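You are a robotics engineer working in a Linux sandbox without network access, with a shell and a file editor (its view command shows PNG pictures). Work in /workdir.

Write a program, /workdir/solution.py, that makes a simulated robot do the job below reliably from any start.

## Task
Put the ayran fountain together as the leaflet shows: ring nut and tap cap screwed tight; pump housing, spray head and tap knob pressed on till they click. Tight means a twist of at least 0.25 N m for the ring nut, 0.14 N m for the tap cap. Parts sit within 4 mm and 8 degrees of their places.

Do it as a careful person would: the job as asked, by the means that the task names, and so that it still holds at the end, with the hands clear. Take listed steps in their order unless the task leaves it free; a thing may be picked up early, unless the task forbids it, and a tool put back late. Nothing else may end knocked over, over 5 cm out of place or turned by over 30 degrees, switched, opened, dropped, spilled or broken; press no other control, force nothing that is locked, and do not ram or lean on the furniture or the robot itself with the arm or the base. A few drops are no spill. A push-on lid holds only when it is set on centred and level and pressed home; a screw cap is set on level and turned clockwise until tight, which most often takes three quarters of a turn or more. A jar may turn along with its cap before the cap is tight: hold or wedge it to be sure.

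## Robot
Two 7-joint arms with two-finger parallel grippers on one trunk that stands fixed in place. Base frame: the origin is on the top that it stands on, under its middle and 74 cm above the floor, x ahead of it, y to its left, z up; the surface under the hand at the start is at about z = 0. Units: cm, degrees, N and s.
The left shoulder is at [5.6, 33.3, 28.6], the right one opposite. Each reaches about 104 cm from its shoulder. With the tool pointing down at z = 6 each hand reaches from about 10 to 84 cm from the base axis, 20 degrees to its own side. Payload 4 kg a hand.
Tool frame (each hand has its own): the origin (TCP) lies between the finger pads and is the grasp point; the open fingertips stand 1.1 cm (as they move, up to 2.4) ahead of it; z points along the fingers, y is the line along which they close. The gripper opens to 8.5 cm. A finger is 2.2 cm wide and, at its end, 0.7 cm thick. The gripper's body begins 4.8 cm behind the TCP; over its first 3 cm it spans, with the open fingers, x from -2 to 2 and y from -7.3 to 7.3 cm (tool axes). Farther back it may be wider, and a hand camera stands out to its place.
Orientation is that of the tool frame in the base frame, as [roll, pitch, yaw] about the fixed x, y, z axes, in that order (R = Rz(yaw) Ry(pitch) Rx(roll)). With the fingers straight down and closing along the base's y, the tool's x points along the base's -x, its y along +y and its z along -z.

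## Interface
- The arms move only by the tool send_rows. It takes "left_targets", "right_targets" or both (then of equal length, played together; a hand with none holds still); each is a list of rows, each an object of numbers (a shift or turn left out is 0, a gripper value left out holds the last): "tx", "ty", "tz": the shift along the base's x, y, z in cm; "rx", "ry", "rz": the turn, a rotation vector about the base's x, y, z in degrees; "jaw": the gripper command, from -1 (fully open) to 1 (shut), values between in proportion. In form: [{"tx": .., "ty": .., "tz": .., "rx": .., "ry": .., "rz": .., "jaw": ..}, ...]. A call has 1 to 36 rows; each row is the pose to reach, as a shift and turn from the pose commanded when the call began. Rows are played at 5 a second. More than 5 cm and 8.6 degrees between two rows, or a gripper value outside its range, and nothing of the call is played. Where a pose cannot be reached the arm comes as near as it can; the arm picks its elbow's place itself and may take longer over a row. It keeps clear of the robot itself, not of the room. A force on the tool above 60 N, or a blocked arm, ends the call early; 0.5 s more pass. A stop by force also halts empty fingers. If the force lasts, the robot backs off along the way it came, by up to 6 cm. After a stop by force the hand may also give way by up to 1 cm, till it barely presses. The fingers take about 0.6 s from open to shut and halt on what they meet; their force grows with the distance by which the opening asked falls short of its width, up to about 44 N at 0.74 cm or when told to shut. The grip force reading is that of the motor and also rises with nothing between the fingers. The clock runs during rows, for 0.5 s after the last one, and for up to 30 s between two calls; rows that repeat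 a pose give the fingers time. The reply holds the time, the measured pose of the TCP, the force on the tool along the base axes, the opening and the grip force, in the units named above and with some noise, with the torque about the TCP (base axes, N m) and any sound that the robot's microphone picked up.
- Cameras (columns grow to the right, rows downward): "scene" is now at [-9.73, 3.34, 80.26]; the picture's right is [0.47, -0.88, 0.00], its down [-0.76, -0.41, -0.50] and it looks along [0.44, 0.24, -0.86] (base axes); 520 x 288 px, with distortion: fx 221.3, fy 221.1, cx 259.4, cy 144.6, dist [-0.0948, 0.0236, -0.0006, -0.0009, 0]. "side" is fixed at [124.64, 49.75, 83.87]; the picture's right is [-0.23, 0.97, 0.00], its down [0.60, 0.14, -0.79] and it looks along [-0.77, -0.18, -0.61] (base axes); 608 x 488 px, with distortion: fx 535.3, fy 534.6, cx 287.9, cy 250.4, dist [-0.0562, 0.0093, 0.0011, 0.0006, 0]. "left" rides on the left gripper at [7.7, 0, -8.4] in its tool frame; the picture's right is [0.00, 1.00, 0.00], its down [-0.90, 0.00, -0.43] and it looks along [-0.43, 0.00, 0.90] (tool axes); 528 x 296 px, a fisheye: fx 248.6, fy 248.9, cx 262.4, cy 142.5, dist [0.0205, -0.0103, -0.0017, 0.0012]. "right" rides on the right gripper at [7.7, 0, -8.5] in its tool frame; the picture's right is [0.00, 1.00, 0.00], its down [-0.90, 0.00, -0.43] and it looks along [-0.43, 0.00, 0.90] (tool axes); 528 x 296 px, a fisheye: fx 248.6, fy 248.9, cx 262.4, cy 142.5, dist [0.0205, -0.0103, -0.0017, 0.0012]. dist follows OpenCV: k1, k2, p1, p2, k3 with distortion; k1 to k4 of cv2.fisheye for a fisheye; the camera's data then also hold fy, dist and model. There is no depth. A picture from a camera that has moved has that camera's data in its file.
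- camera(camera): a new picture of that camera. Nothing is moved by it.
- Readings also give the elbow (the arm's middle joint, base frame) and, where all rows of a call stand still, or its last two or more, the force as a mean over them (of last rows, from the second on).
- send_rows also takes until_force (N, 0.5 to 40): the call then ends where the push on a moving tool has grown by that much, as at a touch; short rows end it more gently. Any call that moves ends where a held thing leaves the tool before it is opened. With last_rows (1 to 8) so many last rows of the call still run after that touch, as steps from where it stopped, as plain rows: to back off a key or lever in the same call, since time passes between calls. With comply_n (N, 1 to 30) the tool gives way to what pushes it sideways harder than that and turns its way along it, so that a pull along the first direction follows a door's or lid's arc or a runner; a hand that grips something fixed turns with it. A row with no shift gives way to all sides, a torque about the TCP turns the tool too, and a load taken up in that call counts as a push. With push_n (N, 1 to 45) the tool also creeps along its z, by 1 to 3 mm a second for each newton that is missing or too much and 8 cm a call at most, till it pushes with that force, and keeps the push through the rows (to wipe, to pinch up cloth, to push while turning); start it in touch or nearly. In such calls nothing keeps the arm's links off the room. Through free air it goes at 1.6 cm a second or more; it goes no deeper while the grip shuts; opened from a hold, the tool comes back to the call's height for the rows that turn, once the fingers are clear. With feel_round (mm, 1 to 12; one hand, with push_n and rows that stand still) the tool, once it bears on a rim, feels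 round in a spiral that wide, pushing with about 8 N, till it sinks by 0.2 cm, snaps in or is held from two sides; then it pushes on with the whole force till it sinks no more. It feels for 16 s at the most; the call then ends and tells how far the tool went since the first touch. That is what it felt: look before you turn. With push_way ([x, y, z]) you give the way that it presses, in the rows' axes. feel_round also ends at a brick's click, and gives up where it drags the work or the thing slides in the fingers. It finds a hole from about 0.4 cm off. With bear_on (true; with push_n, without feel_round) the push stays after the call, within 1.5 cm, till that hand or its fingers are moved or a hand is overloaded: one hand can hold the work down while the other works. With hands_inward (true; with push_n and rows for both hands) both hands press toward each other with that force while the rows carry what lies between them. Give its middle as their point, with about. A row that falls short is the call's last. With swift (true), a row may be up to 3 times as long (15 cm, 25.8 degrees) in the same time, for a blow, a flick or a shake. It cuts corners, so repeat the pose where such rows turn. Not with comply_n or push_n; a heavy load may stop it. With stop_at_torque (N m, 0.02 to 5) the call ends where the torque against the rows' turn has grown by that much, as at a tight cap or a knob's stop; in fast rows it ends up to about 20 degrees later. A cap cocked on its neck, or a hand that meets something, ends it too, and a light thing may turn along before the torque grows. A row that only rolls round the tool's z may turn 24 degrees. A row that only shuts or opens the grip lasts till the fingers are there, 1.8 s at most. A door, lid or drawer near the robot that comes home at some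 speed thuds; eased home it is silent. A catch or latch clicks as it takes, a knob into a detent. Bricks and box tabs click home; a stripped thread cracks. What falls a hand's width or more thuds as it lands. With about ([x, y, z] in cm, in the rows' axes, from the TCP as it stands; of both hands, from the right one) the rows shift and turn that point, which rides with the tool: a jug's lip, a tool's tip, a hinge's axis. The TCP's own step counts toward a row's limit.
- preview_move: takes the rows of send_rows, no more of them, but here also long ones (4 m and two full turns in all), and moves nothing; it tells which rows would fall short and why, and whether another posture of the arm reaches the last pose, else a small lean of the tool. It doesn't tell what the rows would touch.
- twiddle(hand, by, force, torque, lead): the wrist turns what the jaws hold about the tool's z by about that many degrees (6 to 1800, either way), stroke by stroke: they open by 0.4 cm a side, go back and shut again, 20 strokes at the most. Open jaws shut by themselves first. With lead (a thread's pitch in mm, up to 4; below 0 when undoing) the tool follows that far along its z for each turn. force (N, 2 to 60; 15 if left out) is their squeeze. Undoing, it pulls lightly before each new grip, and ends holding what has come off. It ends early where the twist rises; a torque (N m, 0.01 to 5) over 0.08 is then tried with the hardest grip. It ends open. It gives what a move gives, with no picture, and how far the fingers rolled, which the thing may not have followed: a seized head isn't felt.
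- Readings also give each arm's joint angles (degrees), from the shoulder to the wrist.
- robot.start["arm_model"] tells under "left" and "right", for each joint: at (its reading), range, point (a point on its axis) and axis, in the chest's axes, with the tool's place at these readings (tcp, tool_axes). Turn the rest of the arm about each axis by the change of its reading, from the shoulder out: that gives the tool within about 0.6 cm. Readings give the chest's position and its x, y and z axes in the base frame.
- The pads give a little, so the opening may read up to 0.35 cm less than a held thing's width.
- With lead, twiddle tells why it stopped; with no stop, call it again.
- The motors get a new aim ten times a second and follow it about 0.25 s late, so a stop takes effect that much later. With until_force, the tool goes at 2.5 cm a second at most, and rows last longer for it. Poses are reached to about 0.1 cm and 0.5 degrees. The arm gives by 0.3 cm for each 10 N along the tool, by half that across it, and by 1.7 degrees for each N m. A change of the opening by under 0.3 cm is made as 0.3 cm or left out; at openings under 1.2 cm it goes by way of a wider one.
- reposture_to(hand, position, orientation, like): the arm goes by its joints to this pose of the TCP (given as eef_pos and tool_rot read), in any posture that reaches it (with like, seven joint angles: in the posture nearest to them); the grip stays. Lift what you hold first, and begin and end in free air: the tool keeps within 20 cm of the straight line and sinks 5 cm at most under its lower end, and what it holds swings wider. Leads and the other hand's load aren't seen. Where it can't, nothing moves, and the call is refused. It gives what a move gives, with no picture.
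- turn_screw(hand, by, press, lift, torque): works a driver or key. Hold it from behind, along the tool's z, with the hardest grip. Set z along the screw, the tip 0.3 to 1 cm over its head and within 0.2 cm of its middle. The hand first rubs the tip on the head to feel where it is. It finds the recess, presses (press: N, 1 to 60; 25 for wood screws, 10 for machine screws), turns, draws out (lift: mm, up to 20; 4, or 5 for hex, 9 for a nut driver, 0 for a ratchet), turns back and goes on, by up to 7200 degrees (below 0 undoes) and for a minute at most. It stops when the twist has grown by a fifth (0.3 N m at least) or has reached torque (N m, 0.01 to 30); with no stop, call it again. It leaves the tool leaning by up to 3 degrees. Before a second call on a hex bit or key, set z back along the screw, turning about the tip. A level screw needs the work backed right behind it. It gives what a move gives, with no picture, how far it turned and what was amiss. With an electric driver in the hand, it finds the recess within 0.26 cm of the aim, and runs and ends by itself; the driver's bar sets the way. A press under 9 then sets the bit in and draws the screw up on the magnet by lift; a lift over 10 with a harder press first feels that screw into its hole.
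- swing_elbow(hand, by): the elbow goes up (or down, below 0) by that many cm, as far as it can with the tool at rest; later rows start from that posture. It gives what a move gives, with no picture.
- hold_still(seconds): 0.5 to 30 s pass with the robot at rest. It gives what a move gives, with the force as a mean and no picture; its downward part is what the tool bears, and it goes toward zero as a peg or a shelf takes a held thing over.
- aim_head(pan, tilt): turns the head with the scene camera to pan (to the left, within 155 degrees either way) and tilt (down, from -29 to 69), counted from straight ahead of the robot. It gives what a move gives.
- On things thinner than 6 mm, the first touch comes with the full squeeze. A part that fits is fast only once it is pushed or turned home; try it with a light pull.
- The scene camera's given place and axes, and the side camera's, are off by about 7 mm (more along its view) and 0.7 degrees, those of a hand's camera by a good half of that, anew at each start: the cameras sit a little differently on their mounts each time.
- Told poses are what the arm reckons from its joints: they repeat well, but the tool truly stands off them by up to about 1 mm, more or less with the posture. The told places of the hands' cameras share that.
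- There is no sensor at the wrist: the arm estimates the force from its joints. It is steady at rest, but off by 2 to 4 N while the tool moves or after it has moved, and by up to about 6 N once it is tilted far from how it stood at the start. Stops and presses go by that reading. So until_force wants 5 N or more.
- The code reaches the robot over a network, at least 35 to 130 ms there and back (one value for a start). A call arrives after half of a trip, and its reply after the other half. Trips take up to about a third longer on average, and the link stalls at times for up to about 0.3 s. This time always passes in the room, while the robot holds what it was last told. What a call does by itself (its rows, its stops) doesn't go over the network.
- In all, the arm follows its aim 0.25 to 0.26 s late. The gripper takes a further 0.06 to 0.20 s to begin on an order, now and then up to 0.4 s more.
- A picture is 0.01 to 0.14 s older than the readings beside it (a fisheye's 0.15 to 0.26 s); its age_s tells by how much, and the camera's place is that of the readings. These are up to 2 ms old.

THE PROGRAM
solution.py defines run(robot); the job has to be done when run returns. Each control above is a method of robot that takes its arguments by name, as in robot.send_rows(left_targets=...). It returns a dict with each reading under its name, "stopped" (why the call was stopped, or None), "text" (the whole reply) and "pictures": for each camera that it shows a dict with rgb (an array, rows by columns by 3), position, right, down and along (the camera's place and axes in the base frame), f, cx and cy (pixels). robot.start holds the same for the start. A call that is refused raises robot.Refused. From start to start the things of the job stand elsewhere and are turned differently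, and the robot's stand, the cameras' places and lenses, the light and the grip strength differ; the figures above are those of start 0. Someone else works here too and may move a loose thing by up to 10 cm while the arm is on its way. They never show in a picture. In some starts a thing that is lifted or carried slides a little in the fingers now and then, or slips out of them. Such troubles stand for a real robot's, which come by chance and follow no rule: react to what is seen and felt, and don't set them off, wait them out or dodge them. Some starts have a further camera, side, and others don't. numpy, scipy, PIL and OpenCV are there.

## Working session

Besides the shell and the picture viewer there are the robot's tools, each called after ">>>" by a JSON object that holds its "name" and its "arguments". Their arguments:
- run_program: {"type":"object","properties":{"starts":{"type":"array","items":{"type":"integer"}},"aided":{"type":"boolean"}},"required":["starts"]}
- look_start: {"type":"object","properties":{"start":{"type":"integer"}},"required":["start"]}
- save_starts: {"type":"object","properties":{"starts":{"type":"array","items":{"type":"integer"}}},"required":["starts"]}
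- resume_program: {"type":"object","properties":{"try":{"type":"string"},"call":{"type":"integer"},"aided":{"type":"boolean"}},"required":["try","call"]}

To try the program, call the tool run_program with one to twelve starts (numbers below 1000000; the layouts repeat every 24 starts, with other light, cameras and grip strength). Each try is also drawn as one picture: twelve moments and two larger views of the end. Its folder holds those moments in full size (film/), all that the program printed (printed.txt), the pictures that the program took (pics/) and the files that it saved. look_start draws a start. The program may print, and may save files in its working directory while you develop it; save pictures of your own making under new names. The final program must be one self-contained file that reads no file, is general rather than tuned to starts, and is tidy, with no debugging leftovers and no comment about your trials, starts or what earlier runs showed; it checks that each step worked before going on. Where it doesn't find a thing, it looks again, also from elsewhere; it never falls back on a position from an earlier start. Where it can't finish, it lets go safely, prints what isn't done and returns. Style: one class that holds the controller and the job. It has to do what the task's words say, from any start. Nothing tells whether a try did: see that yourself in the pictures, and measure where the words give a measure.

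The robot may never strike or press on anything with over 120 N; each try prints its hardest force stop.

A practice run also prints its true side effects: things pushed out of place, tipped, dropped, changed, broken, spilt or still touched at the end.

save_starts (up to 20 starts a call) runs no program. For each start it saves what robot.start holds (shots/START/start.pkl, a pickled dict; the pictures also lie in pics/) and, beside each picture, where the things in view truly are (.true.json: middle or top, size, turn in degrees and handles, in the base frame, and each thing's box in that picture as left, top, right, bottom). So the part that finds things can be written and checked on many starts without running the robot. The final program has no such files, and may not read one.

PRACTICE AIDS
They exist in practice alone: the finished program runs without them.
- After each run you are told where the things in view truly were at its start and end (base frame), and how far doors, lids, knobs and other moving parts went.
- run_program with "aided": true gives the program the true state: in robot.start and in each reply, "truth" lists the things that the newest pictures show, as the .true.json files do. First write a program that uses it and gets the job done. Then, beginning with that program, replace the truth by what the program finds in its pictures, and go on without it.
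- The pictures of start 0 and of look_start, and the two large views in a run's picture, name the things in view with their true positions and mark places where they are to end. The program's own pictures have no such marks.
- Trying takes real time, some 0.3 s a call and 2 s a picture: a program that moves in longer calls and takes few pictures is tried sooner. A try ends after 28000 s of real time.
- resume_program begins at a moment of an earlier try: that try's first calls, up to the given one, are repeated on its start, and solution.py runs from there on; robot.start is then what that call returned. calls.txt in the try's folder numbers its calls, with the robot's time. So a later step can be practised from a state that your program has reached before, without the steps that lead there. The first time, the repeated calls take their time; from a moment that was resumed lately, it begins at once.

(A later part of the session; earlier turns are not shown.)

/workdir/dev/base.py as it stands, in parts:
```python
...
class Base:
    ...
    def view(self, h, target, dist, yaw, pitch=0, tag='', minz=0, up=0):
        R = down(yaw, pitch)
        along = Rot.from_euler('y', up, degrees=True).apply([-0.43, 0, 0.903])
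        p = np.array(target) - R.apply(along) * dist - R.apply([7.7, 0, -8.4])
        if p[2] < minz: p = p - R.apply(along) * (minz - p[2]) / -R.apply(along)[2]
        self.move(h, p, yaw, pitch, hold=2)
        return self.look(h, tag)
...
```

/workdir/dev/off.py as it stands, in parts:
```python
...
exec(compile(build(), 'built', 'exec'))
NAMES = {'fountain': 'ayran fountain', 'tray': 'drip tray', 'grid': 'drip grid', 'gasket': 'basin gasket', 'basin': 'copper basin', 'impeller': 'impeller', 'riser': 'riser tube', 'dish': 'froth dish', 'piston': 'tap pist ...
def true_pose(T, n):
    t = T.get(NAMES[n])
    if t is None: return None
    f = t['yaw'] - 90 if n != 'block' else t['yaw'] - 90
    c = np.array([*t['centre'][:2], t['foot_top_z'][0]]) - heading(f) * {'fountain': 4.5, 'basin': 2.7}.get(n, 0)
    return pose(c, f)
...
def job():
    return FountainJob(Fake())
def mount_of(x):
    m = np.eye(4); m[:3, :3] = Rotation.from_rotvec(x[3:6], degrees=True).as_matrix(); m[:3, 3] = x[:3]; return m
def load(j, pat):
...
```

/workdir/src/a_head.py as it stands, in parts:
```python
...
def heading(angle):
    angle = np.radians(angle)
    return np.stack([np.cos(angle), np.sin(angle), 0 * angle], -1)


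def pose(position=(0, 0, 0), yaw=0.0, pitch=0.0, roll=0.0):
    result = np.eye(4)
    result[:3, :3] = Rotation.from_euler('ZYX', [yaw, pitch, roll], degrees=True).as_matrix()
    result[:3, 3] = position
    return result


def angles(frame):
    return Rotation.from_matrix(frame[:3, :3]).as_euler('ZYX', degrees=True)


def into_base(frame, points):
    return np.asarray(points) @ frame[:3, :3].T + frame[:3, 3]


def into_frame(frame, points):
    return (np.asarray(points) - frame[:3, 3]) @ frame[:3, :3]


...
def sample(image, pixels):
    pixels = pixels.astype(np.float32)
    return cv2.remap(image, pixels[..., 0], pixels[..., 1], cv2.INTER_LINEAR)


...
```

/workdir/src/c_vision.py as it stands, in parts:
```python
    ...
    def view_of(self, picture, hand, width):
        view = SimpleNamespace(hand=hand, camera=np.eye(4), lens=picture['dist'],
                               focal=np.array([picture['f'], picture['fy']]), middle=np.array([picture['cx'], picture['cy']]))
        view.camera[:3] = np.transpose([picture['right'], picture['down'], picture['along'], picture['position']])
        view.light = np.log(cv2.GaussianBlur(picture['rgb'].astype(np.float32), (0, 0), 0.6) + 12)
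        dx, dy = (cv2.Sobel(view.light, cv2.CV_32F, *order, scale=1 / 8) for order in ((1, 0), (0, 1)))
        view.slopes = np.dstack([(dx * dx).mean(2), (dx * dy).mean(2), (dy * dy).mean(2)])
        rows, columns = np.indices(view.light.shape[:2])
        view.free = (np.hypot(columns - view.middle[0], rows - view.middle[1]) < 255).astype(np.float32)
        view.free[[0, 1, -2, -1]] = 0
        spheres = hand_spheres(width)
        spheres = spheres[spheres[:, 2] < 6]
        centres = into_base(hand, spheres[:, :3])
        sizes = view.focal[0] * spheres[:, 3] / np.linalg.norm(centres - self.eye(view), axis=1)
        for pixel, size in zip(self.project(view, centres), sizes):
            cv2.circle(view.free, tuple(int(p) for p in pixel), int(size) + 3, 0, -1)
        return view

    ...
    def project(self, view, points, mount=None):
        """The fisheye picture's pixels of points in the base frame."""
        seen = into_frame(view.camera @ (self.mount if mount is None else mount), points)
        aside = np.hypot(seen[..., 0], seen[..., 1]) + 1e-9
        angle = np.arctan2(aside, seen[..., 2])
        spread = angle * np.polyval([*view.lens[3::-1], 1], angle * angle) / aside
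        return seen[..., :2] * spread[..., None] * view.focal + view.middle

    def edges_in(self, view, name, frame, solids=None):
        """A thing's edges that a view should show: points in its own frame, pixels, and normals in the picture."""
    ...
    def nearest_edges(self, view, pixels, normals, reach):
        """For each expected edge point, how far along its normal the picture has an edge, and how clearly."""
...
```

View /workdir/tmp/m.png

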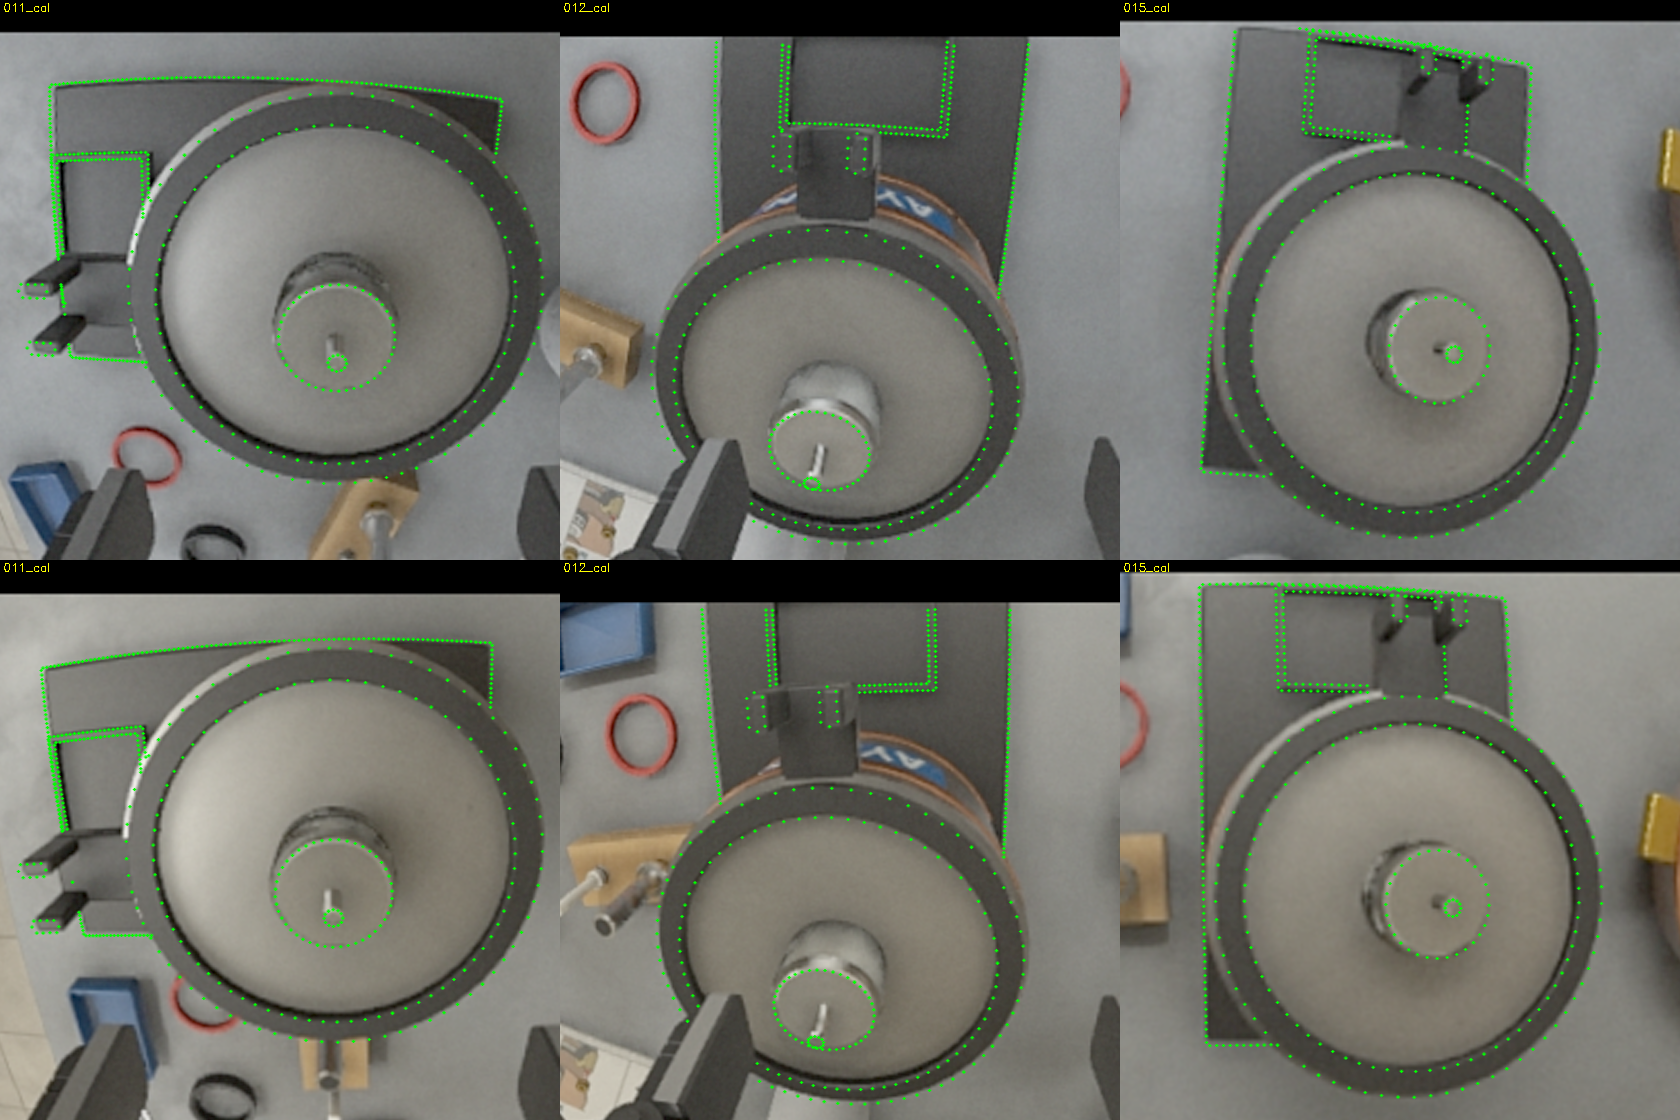

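```bash
cd /workdir; cat > dev/tune.py <<'E'
from off import *
X=pickle.load(open('/workdir/tmp/X.pkl','rb'))
def planar(j,n,V,F,reaches=(5,3,2,1.5)):
    rnd = n not in ('fountain','tray','grid','block','basin')
    mk=lambda x:F@pose([x[0],x[1],0],x[2]*(not rnd))
    x,s=j.fit(n,V,lambda x,v:(mk(x),j.mount),np.array([1,1,5.]),reaches); return mk(x),s
def ringfit(j,n,data,r,z,at=(0,0),reach=2,occl=None):
    # data: list of (view,F,mount)
    x=np.array([r,z],float)
    for it in range(3):
        A=[];b=[];w=[]
        for v,F,m in data:
            j.mount=m
            t=np.arange(0,360,5.); P=np.array([*at,x[1]])+x[0]*heading(t)
            eye=into_frame(F,j.eye(v)); ok=gap(SHAPES[n],P[:,None]+((eye-P)/np.linalg.norm(eye-P,axis=1)[:,None])[:,None]*(np.linspace(0.6,4.5,30)**2)[:,None]).min(1)>-0.02
            pr=lambda P:j.project(v,into_base(F,P)); px=pr(P); a=pr(P+0.01*heading(t+90))-px; nr=a[:,::-1]*[1,-1]/np.linalg.norm(a,axis=1)[:,None]
            ok&=sample(v.free,px[None])[0]>0.9
            if ok.sum()<5: continue
            o,ww=j.nearest_edges(v,px[ok],nr[ok],reach)
            A.append(np.c_[((pr(P+0.01*heading(t))-px)*nr).sum(1),((pr(P+0.01*UP)-px)*nr).sum(1)][ok]/0.01); b.append(o); w.append(ww)
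        A,b,w=np.vstack(A),np.concatenate(b),np.concatenate(w)
        q=least_squares(lambda d:np.r_[(A@d-b)*w,d*1.0],[0,0],loss='cauchy',f_scale=0.3); x+=q.x
    e=A@q.x-b
    print(f'  {n} ring r={r} z={z} -> r={x[0]:.3f} z={x[1]:.3f} n={len(b)} w={np.median(w):.2f} inl={np.mean((abs(e)<1)&(w>0.3)):.2f} mad={np.median(abs(e[w>0.3])):.2f}')
    return x
def collect(j,n,pats,runs=(96,97,102,106,111,119),show=False):
    data=[]
    for s in runs:
        j.mount=mount_of(X[s]); V=sum((load(j,f'018_start{s}/p*{p}') for p in pats),[])
        if not V: continue
        F0=true_pose(V[-1].d['truth'],n)
        V=[v for v in V if np.linalg.norm(j.eye(v)-F0[:3,3])<(50 if n in('fountain','basin') else 36) and len(j.edges_in(v,n,F0)[0])>20 and np.linalg.norm(true_pose(v.d['truth'],n)-F0)<0.3]
        if not V: continue
        F,sup=planar(j,n,V,F0); print(n,s,len(V),(F[:3,3]-F0[:3,3]).round(2),(angles(F)-angles(F0))[0].round(1),round(sup,2))
        data+=[(v,F,j.mount) for v in V]
    return data
E
cd dev; python - <<'E'
from tune import *
j=job()
d=collect(j,'fountain',['cal'])
for r,z in ((8.55,14.3),(7.37,14.3),(7.37,13.5),(2.08,16.85),(2.3,16.6),(2.3,13.5),(0.3,18.7),(8.9,13.5)): ringfit(j,'fountain',d,r,z)
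d=collect(j,'basin',['basin','survey'])
for r,z in ((10.6,6),(10.2,6),(2.43,0.3),(2.43,0),(7.5,0.3)): ringfit(j,'basin',d,r,z)
for r,z in ((1.2,5.75),(.75,5.75)): ringfit(j,'basin',d,r,z,at=(14.8,0))
R={'gasket':((2.9,.8),(2.45,.8),(2.9,0),(2.45,0)),'nut':((2.92,1.5),(2.38,1.5),(2.92,0),(2.38,0)),'impeller':((1.9,.3),(1.9,0),(.7,1.7),(.35,1.7)),'housing':((2.7,3),(2.7,0),(1.25,5.25),(.85,5.25)),'dish':((4.6,1.4),(4.3,1.4),(3.3,.3),(1.3,3.4),(.85,3.4)),'cap':((1.6,1.6),(1.6,0),(.48,1.6))}
for n,rs in R.items():
    d=collect(j,n,['high','low'])
    for r,z in rs: ringfit(j,n,d,r,z)
E
```

```text
fountain 96 7 [-0.13  0.    0.  ] 0.4 0.58
fountain 97 7 [-0.07  0.01  0.  ] -0.0 0.71
fountain 102 7 [-0.08  0.21  0.  ] 0.3 0.63
fountain 106 7 [-0.07 -0.09  0.  ] 0.7 0.67
fountain 111 7 [-0.11 -0.06  0.  ] 0.6 0.59
fountain 119 7 [-0.01  0.01  0.  ] 0.3 0.65
  fountain ring r=8.55 z=14.3 -> r=8.563 z=14.094 n=2731 w=0.88 inl=0.73 mad=0.48
  fountain ring r=7.37 z=14.3 -> r=7.364 z=14.101 n=2783 w=0.89 inl=0.70 mad=0.64
  fountain ring r=7.37 z=13.5 -> r=7.377 z=13.574 n=2561 w=0.91 inl=0.82 mad=0.46
  fountain ring r=2.08 z=16.85 -> r=2.109 z=16.699 n=3024 w=0.75 inl=0.63 mad=0.65
  fountain ring r=2.3 z=16.6 -> r=2.180 z=16.093 n=1524 w=0.83 inl=0.52 mad=0.87
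  fountain ring r=2.3 z=13.5 -> r=2.373 z=13.515 n=1519 w=0.83 inl=0.74 mad=0.52
  fountain ring r=0.3 z=18.7 -> r=0.280 z=18.592 n=3024 w=0.55 inl=0.41 mad=0.82
  fountain ring r=8.9 z=13.5 -> r=9.028 z=12.816 n=1154 w=0.85 inl=0.62 mad=0.71
basin 96 6 [0.02 0.17 0.  ] -0.3 0.7
basin 97 5 [-0.09  0.01  0.  ] -0.1 0.68
basin 102 4 [-0.   -0.09  0.  ] 0.0 0.51
basin 106 4 [-0.1   0.02  0.  ] -0.4 0.68
basin 111 3 [-0.08  0.02  0.  ] 0.0 0.71
basin 119 6 [ 0.01 -0.04  0.  ] -0.2 0.7
  basin ring r=10.6 z=6 -> r=10.656 z=5.608 n=1361 w=0.82 inl=0.51 mad=0.84
  basin ring r=10.2 z=6 -> r=10.179 z=5.960 n=1492 w=0.88 inl=0.88 mad=0.27
  basin ring r=2.43 z=0.3 -> r=2.457 z=0.011 n=1729 w=0.83 inl=0.94 mad=0.25
  basin ring r=2.43 z=0 -> r=2.457 z=0.011 n=1729 w=0.83 inl=0.94 mad=0.25
  basin ring r=7.5 z=0.3 -> r=7.136 z=2.126 n=1583 w=0.48 inl=0.34 mad=1.03
  basin ring r=1.2 z=5.75 -> r=1.220 z=5.545 n=917 w=0.50 inl=0.43 mad=0.33
  basin ring r=0.75 z=5.75 -> r=0.621 z=5.525 n=900 w=0.95 inl=0.92 mad=0.32
gasket 96 11 [-0.08  0.13  0.  ] 0.0 0.7
gasket 97 12 [-0.06 -0.04  0.  ] 0.0 0.77
gasket 102 5 [-0.08  0.02  0.  ] 0.0 0.62
gasket 106 18 [-0.01  0.02  0.  ] 0.0 0.69
gasket 111 10 [0.   0.05 0.  ] 0.0 0.65
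gasket 119 16 [ 0.08 -0.02  0.  ] 0.0 0.73
  gasket ring r=2.9 z=0.8 -> r=2.879 z=0.618 n=4707 w=0.85 inl=0.74 mad=0.44
  gasket ring r=2.45 z=0.8 -> r=2.429 z=0.581 n=4637 w=0.85 inl=0.78 mad=0.46
  gasket ring r=2.9 z=0 -> r=2.861 z=-0.044 n=2082 w=0.90 inl=0.95 mad=0.29
  gasket ring r=2.45 z=0 -> r=2.454 z=0.010 n=2545 w=0.89 inl=0.89 mad=0.28
nut 96 19 [-0.14  0.07  0.  ] 0.0 0.69
nut 97 24 [-0.1   0.03  0.  ] 0.0 0.72
nut 102 6 [-0.08  0.2   0.  ] 0.0 0.53
nut 106 23 [-0.14 -0.    0.  ] 0.0 0.66
nut 111 16 [-0.03 -0.    0.  ] 0.0 0.61
nut 119 19 [ 0.06 -0.03  0.  ] 0.0 0.66
  nut ring r=2.92 z=1.5 -> r=2.895 z=1.311 n=6572 w=0.89 inl=0.79 mad=0.35
  nut ring r=2.38 z=1.5 -> r=2.381 z=1.187 n=5553 w=0.85 inl=0.79 mad=0.41
  nut ring r=2.92 z=0 -> r=2.867 z=-0.100 n=2654 w=0.92 inl=0.91 mad=0.29
  nut ring r=2.38 z=0 -> r=2.408 z=0.001 n=3267 w=0.90 inl=0.91 mad=0.30
impeller 96 14 [-0.09 -0.01  0.  ] 0.0 0.68
impeller 97 16 [0.01 0.05 0.  ] 0.0 0.72
impeller 102 3 [-0.11  0.13  0.  ] 0.0 0.49
impeller 106 17 [-0.04  0.03  0.  ] 0.0 0.68
impeller 111 17 [0.07 0.07 0.  ] 0.0 0.62
impeller 119 13 [ 0.15 -0.03  0.  ] 0.0 0.66
  impeller ring r=1.9 z=0.3 -> r=1.897 z=0.167 n=5174 w=0.83 inl=0.69 mad=0.53
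  impeller ring r=1.9 z=0 -> r=1.900 z=0.144 n=5096 w=0.83 inl=0.69 mad=0.56
  impeller ring r=0.7 z=1.7 -> r=0.722 z=1.535 n=5247 w=0.75 inl=0.62 mad=0.44
  impeller ring r=0.35 z=1.7 -> r=0.265 z=1.506 n=4994 w=0.91 inl=0.91 mad=0.32
housing 96 15 [-0.14 -0.07  0.  ] 0.0 0.69
housing 97 17 [ 0.01 -0.08  0.  ] 0.0 0.77
housing 102 3 [-0.32 -0.13  0.  ] 0.0 0.63
housing 106 17 [-0.07 -0.01  0.  ] 0.0 0.73
housing 111 14 [0.06 0.03 0.  ] 0.0 0.69
housing 119 14 [ 0.11 -0.08  0.  ] 0.0 0.73
  housing ring r=2.7 z=3 -> r=2.729 z=2.897 n=4327 w=0.86 inl=0.81 mad=0.40
  housing ring r=2.7 z=0 -> r=2.675 z=-0.064 n=2227 w=0.72 inl=0.70 mad=0.42
  housing ring r=1.25 z=5.25 -> r=1.263 z=5.132 n=4237 w=0.76 inl=0.75 mad=0.47
  housing ring r=0.85 z=5.25 -> r=0.789 z=5.084 n=4256 w=0.91 inl=0.85 mad=0.42
dish 96 11 [-0.11 -0.05  0.  ] 0.0 0.67
dish 97 9 [-0.   -0.08  0.  ] 0.0 0.59
dish 102 2 [-0.36  0.11  0.  ] 0.0 0.59
dish 106 15 [-0.09  0.03  0.  ] 0.0 0.62
dish 111 11 [0.03 0.05 0.  ] 0.0 0.58
dish 119 12 [0.03 0.04 0.  ] 0.0 0.64
  dish ring r=4.6 z=1.4 -> r=4.583 z=1.219 n=3150 w=0.82 inl=0.70 mad=0.44
  dish ring r=4.3 z=1.4 -> r=4.282 z=1.453 n=3146 w=0.86 inl=0.75 mad=0.52
  dish ring r=3.3 z=0.3 -> r=3.290 z=0.146 n=2654 w=0.79 inl=0.75 mad=0.41
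  dish ring r=1.3 z=3.4 -> r=1.311 z=3.174 n=2707 w=0.80 inl=0.75 mad=0.39
  dish ring r=0.85 z=3.4 -> r=0.784 z=3.170 n=2686 w=0.94 inl=0.91 mad=0.38
cap 96 7 [-0.09 -0.13  0.  ] 0.0 0.64
cap 97 13 [-0.03 -0.06  0.  ] 0.0 0.73
cap 102 6 [ 0.02 -0.03  0.  ] 0.0 0.64
cap 106 15 [-0.14  0.05  0.  ] 0.0 0.62
cap 111 11 [-0.05  0.01  0.  ] 0.0 0.58
cap 119 13 [ 0.07 -0.05  0.  ] 0.0 0.62
  cap ring r=1.6 z=1.6 -> r=1.572 z=1.340 n=4272 w=0.84 inl=0.80 mad=0.46
  cap ring r=1.6 z=0 -> r=1.542 z=-0.148 n=1649 w=0.88 inl=0.84 mad=0.41
  cap ring r=0.48 z=1.6 -> r=0.406 z=1.346 n=4316 w=0.92 inl=0.84 mad=0.46
```

```bash
cd /workdir; python - <<'E'
import re
s=open('src/c_vision.py').read()
s=s.replace("""        view.light = np.log(cv2.GaussianBlur(picture['rgb'].astype(np.float32), (0, 0), 0.6) + 12)
        dx, dy = (cv2.Sobel(view.light, cv2.CV_32F, *order, scale=1 / 8) for order in ((1, 0), (0, 1)))
        view.slopes = np.dstack([(dx * dx).mean(2), (dx * dy).mean(2), (dy * dy).mean(2)])
""","""        rgb = cv2.GaussianBlur(picture['rgb'].astype(np.float32) ** GAMMA * 128 ** (1 - GAMMA), (0, 0), 0.5) + 8
        view.light = np.log(rgb)
        level = cv2.GaussianBlur(rgb.mean(2, keepdims=True), (0, 0), 5)[..., None] + 8
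        dx, dy = (cv2.Sobel(rgb, cv2.CV_32F, *order, scale=1 / 8) / level for order in ((1, 0), (0, 1)))
        view.slopes = np.dstack([(dx * dx).mean(2), (dx * dy).mean(2), (dy * dy).mean(2)])
""")
open('src/c_vision.py','w').write(s)
E
cd dev; cat > ../tmp/a.py <<'E'
import sys; sys.path.insert(0,'/workdir/dev')
from tune import *
import off
off.GAMMA=float(sys.argv[1])
j=job()
import io, contextlib
def col(*a):
    with contextlib.redirect_stdout(io.StringIO()): return collect(*a)
d=col(j,'fountain',['cal'])
for r,z in ((8.55,14.3),(7.37,14.3),(7.37,13.5),(2.08,16.85),(2.3,13.5)): ringfit(j,'fountain',d,r,z)
R={'nut':((2.92,1.5),(2.38,1.5),(2.92,0),(2.38,0)),'housing':((2.7,3),(1.25,5.25),(.85,5.25)),'cap':((1.6,1.6),(1.6,0),(.48,1.6))}
for n,rs in R.items():
    d=col(j,n,['high','low'])
    for r,z in rs: ringfit(j,n,d,r,z)
E
(python ../tmp/a.py 1 > ../tmp/o1.txt & python ../tmp/a.py 2.2 > ../tmp/o2.txt; wait); cat ../tmp/o1.txt; echo; cat ../tmp/o2.txt
```

```text
  fountain ring r=8.55 z=14.3 -> r=8.574 z=14.110 n=2731 w=0.88 inl=0.73 mad=0.47
  fountain ring r=7.37 z=14.3 -> r=7.359 z=14.161 n=2784 w=0.87 inl=0.68 mad=0.67
  fountain ring r=7.37 z=13.5 -> r=7.365 z=13.535 n=2622 w=0.90 inl=0.84 mad=0.42
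  fountain ring r=2.08 z=16.85 -> r=2.099 z=16.717 n=3024 w=0.75 inl=0.66 mad=0.60
  fountain ring r=2.3 z=13.5 -> r=2.392 z=13.535 n=1555 w=0.81 inl=0.75 mad=0.48
  nut ring r=2.92 z=1.5 -> r=2.904 z=1.345 n=6696 w=0.88 inl=0.77 mad=0.35
  nut ring r=2.38 z=1.5 -> r=2.375 z=1.233 n=6109 w=0.81 inl=0.80 mad=0.37
  nut ring r=2.92 z=0 -> r=2.875 z=-0.111 n=2765 w=0.90 inl=0.91 mad=0.29
  nut ring r=2.38 z=0 -> r=2.403 z=-0.012 n=3285 w=0.88 inl=0.90 mad=0.28
  housing ring r=2.7 z=3 -> r=2.717 z=2.898 n=4324 w=0.86 inl=0.84 mad=0.39
  housing ring r=1.25 z=5.25 -> r=1.251 z=5.133 n=4239 w=0.80 inl=0.77 mad=0.46
  housing ring r=0.85 z=5.25 -> r=0.818 z=5.083 n=4248 w=0.91 inl=0.88 mad=0.39
  cap ring r=1.6 z=1.6 -> r=1.592 z=1.416 n=4431 w=0.80 inl=0.86 mad=0.41
  cap ring r=1.6 z=0 -> r=1.559 z=-0.155 n=1834 w=0.85 inl=0.84 mad=0.41
  cap ring r=0.48 z=1.6 -> r=0.446 z=1.365 n=4366 w=0.90 inl=0.84 mad=0.42

  fountain ring r=8.55 z=14.3 -> r=8.586 z=14.123 n=2730 w=0.92 inl=0.71 mad=0.50
  fountain ring r=7.37 z=14.3 -> r=7.352 z=14.297 n=2785 w=0.87 inl=0.65 mad=0.72
  fountain ring r=7.37 z=13.5 -> r=7.352 z=13.488 n=2644 w=0.92 inl=0.84 mad=0.39
  fountain ring r=2.08 z=16.85 -> r=2.091 z=16.741 n=3024 w=0.87 inl=0.71 mad=0.58
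  fountain ring r=2.3 z=13.5 -> r=2.417 z=13.548 n=1580 w=0.86 inl=0.76 mad=0.48
  nut ring r=2.92 z=1.5 -> r=2.919 z=1.379 n=6689 w=0.92 inl=0.70 mad=0.39
  nut ring r=2.38 z=1.5 -> r=2.370 z=1.282 n=6519 w=0.80 inl=0.74 mad=0.41
  nut ring r=2.92 z=0 -> r=2.881 z=-0.127 n=2845 w=0.93 inl=0.88 mad=0.31
  nut ring r=2.38 z=0 -> r=2.397 z=-0.034 n=3288 w=0.89 inl=0.85 mad=0.30
  housing ring r=2.7 z=3 -> r=2.705 z=2.902 n=4328 w=0.93 inl=0.86 mad=0.38
  housing ring r=1.25 z=5.25 -> r=1.245 z=5.132 n=4242 w=0.91 inl=0.80 mad=0.45
  housing ring r=0.85 z=5.25 -> r=0.848 z=5.091 n=4237 w=0.95 inl=0.89 mad=0.39
  cap ring r=1.6 z=1.6 -> r=1.601 z=1.468 n=4421 w=0.87 inl=0.81 mad=0.48
  cap ring r=1.6 z=0 -> r=1.569 z=-0.162 n=1957 w=0.89 inl=0.82 mad=0.41
  cap ring r=0.48 z=1.6 -> r=0.486 z=1.388 n=4404 w=0.93 inl=0.83 mad=0.42
```

```bash
cd /workdir; python - <<'E'
s=open('src/c_vision.py').read()
s=s.replace("picture['rgb'].astype(np.float32) ** GAMMA * 128 ** (1 - GAMMA)","picture['rgb'].astype(np.float32)")
open('src/c_vision.py','w').write(s)
E
cd dev; cat > ../tmp/a.py <<'E'
import sys; sys.path.insert(0,'/workdir/dev')
from tune import *
j=job()
import collections
S=collections.defaultdict(list)
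for s in X:
    j.mount=mount_of(X[s]); V=load(j,f'018_start{s}/p*survey')
    g=np.stack(np.meshgrid(np.arange(12,44,2.),np.arange(-30,80,2.),[0]),-1).reshape(1,-1,3)
    tb=np.median(np.vstack([sample(v.light,j.project(v,g))[0][sample(v.free,j.project(v,g))[0]>0.9] for v in V]),0); print(s,np.exp(tb).round())
    V+=load(j,f'018_start{s}/p*high')+load(j,f'018_start{s}/p*low')
    for n,(r,z) in dict(tray=(1.5,1),grid=(1.5,.4),gasket=(2.67,.6),nut=(2.65,1.3),impeller=(1.2,.6),housing=(1.9,3),dish=(2.6,.4),head=(1.2,2),cap=(1.1,1.3),knob=(.6,1.8),block=(1.5,2.7),basin=(6,.3),fountain=(8,14.2)).items():
        for v in V:
            F=true_pose(v.d['truth'],n)
            if F is None: continue
            P=into_base(F,r*heading(np.arange(0,360,15.))+z*UP); px=j.project(v,P)[None]
            d=j.eye(v)-F[:3,3]
            if np.hypot(*d[:2])>0.7*d[2] or sample(v.free,px).min()<0.9: continue
            l=sample(v.light,px)[0]-tb; S[n].append(np.c_[l.max(1),l[:,0]-l[:,1],l[:,1]-l[:,2]])
    for v in V:
        px=j.project(v,g); l=sample(v.light,px)[0][sample(v.free,px)[0]>0.9]-tb; S['table'].append(np.c_[l.max(1),l[:,0]-l[:,1],l[:,1]-l[:,2]])
for n,a in S.items():
    a=np.vstack(a); hue=np.degrees(np.arctan2(a[:,2],a[:,1])); hue=(hue+60)%360-60; ch=np.hypot(a[:,1],a[:,2])
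    q=(3,15,50,85,97)
    print(f'{n:9s} V',np.percentile(a[:,0],q).round(2),'hue',np.percentile(hue,q).round(),'chroma',np.percentile(ch,q).round(2))
E
python ../tmp/a.py
```

```text
96 [97. 94. 90.]
97 [115. 105.  94.]
102 [143. 134. 131.]
106 [142. 133. 126.]
111 [129. 112. 100.]
119 [105.  99.  91.]
tray      V [-0.05  0.11  0.28  0.4   0.51] hue [221. 223. 227. 232. 235.] chroma [0.3  0.38 0.59 0.7  0.74]
grid      V [-0.47 -0.19  0.12  0.46  0.72] hue [ 75. 106. 191. 219. 231.] chroma [0.02 0.03 0.05 0.08 0.12]
gasket    V [0.06 0.2  0.33 0.44 0.51] hue [-3.  0.  4.  6.  8.] chroma [0.43 0.53 0.79 0.92 1.03]
nut       V [-0.93 -0.84 -0.61 -0.26 -0.09] hue [109. 172. 208. 223. 242.] chroma [0.01 0.03 0.06 0.08 0.09]
impeller  V [-0.1   0.08  0.28  0.49  0.59] hue [216. 218. 220. 223. 226.] chroma [0.61 0.68 0.77 0.88 0.97]
housing   V [-0.07  0.45  0.64  0.75  0.82] hue [106. 126. 179. 195. 211.] chroma [0.02 0.03 0.05 0.06 0.08]
dish      V [-0.5  -0.25 -0.07  0.06  0.15] hue [41. 43. 45. 48. 50.] chroma [0.58 0.63 0.68 0.75 0.84]
head      V [0.06 0.16 0.45 0.73 0.93] hue [ 76.  77.  79.  85. 104.] chroma [0.24 0.58 0.93 1.09 1.16]
cap       V [-0.05  0.05  0.18  0.53  0.82] hue [76. 77. 78. 80. 94.] chroma [0.5  0.83 1.05 1.1  1.16]
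knob      V [-0.85 -0.68 -0.52 -0.29 -0.14] hue [126. 169. 208. 223. 239.] chroma [0.01 0.03 0.06 0.08 0.09]
block     V [-0.07  0.11  0.27  0.4   0.53] hue [ 58.  60.  62.  66. 131.] chroma [0.04 0.29 0.41 0.45 0.49]
basin     V [-0.03  0.04  0.11  0.19  0.29] hue [44. 45. 46. 47. 49.] chroma [0.61 0.63 0.67 0.71 0.73]
fountain  V [-1.   -0.93 -0.81 -0.68 -0.53] hue [ 25.  81. 161. 209. 234.] chroma [0.01 0.02 0.04 0.05 0.07]
table     V [-1.05 -0.55  0.04  0.25  0.43] hue [ 32.  57. 198. 219. 231.] chroma [0.02 0.04 0.07 0.26 0.81]
```

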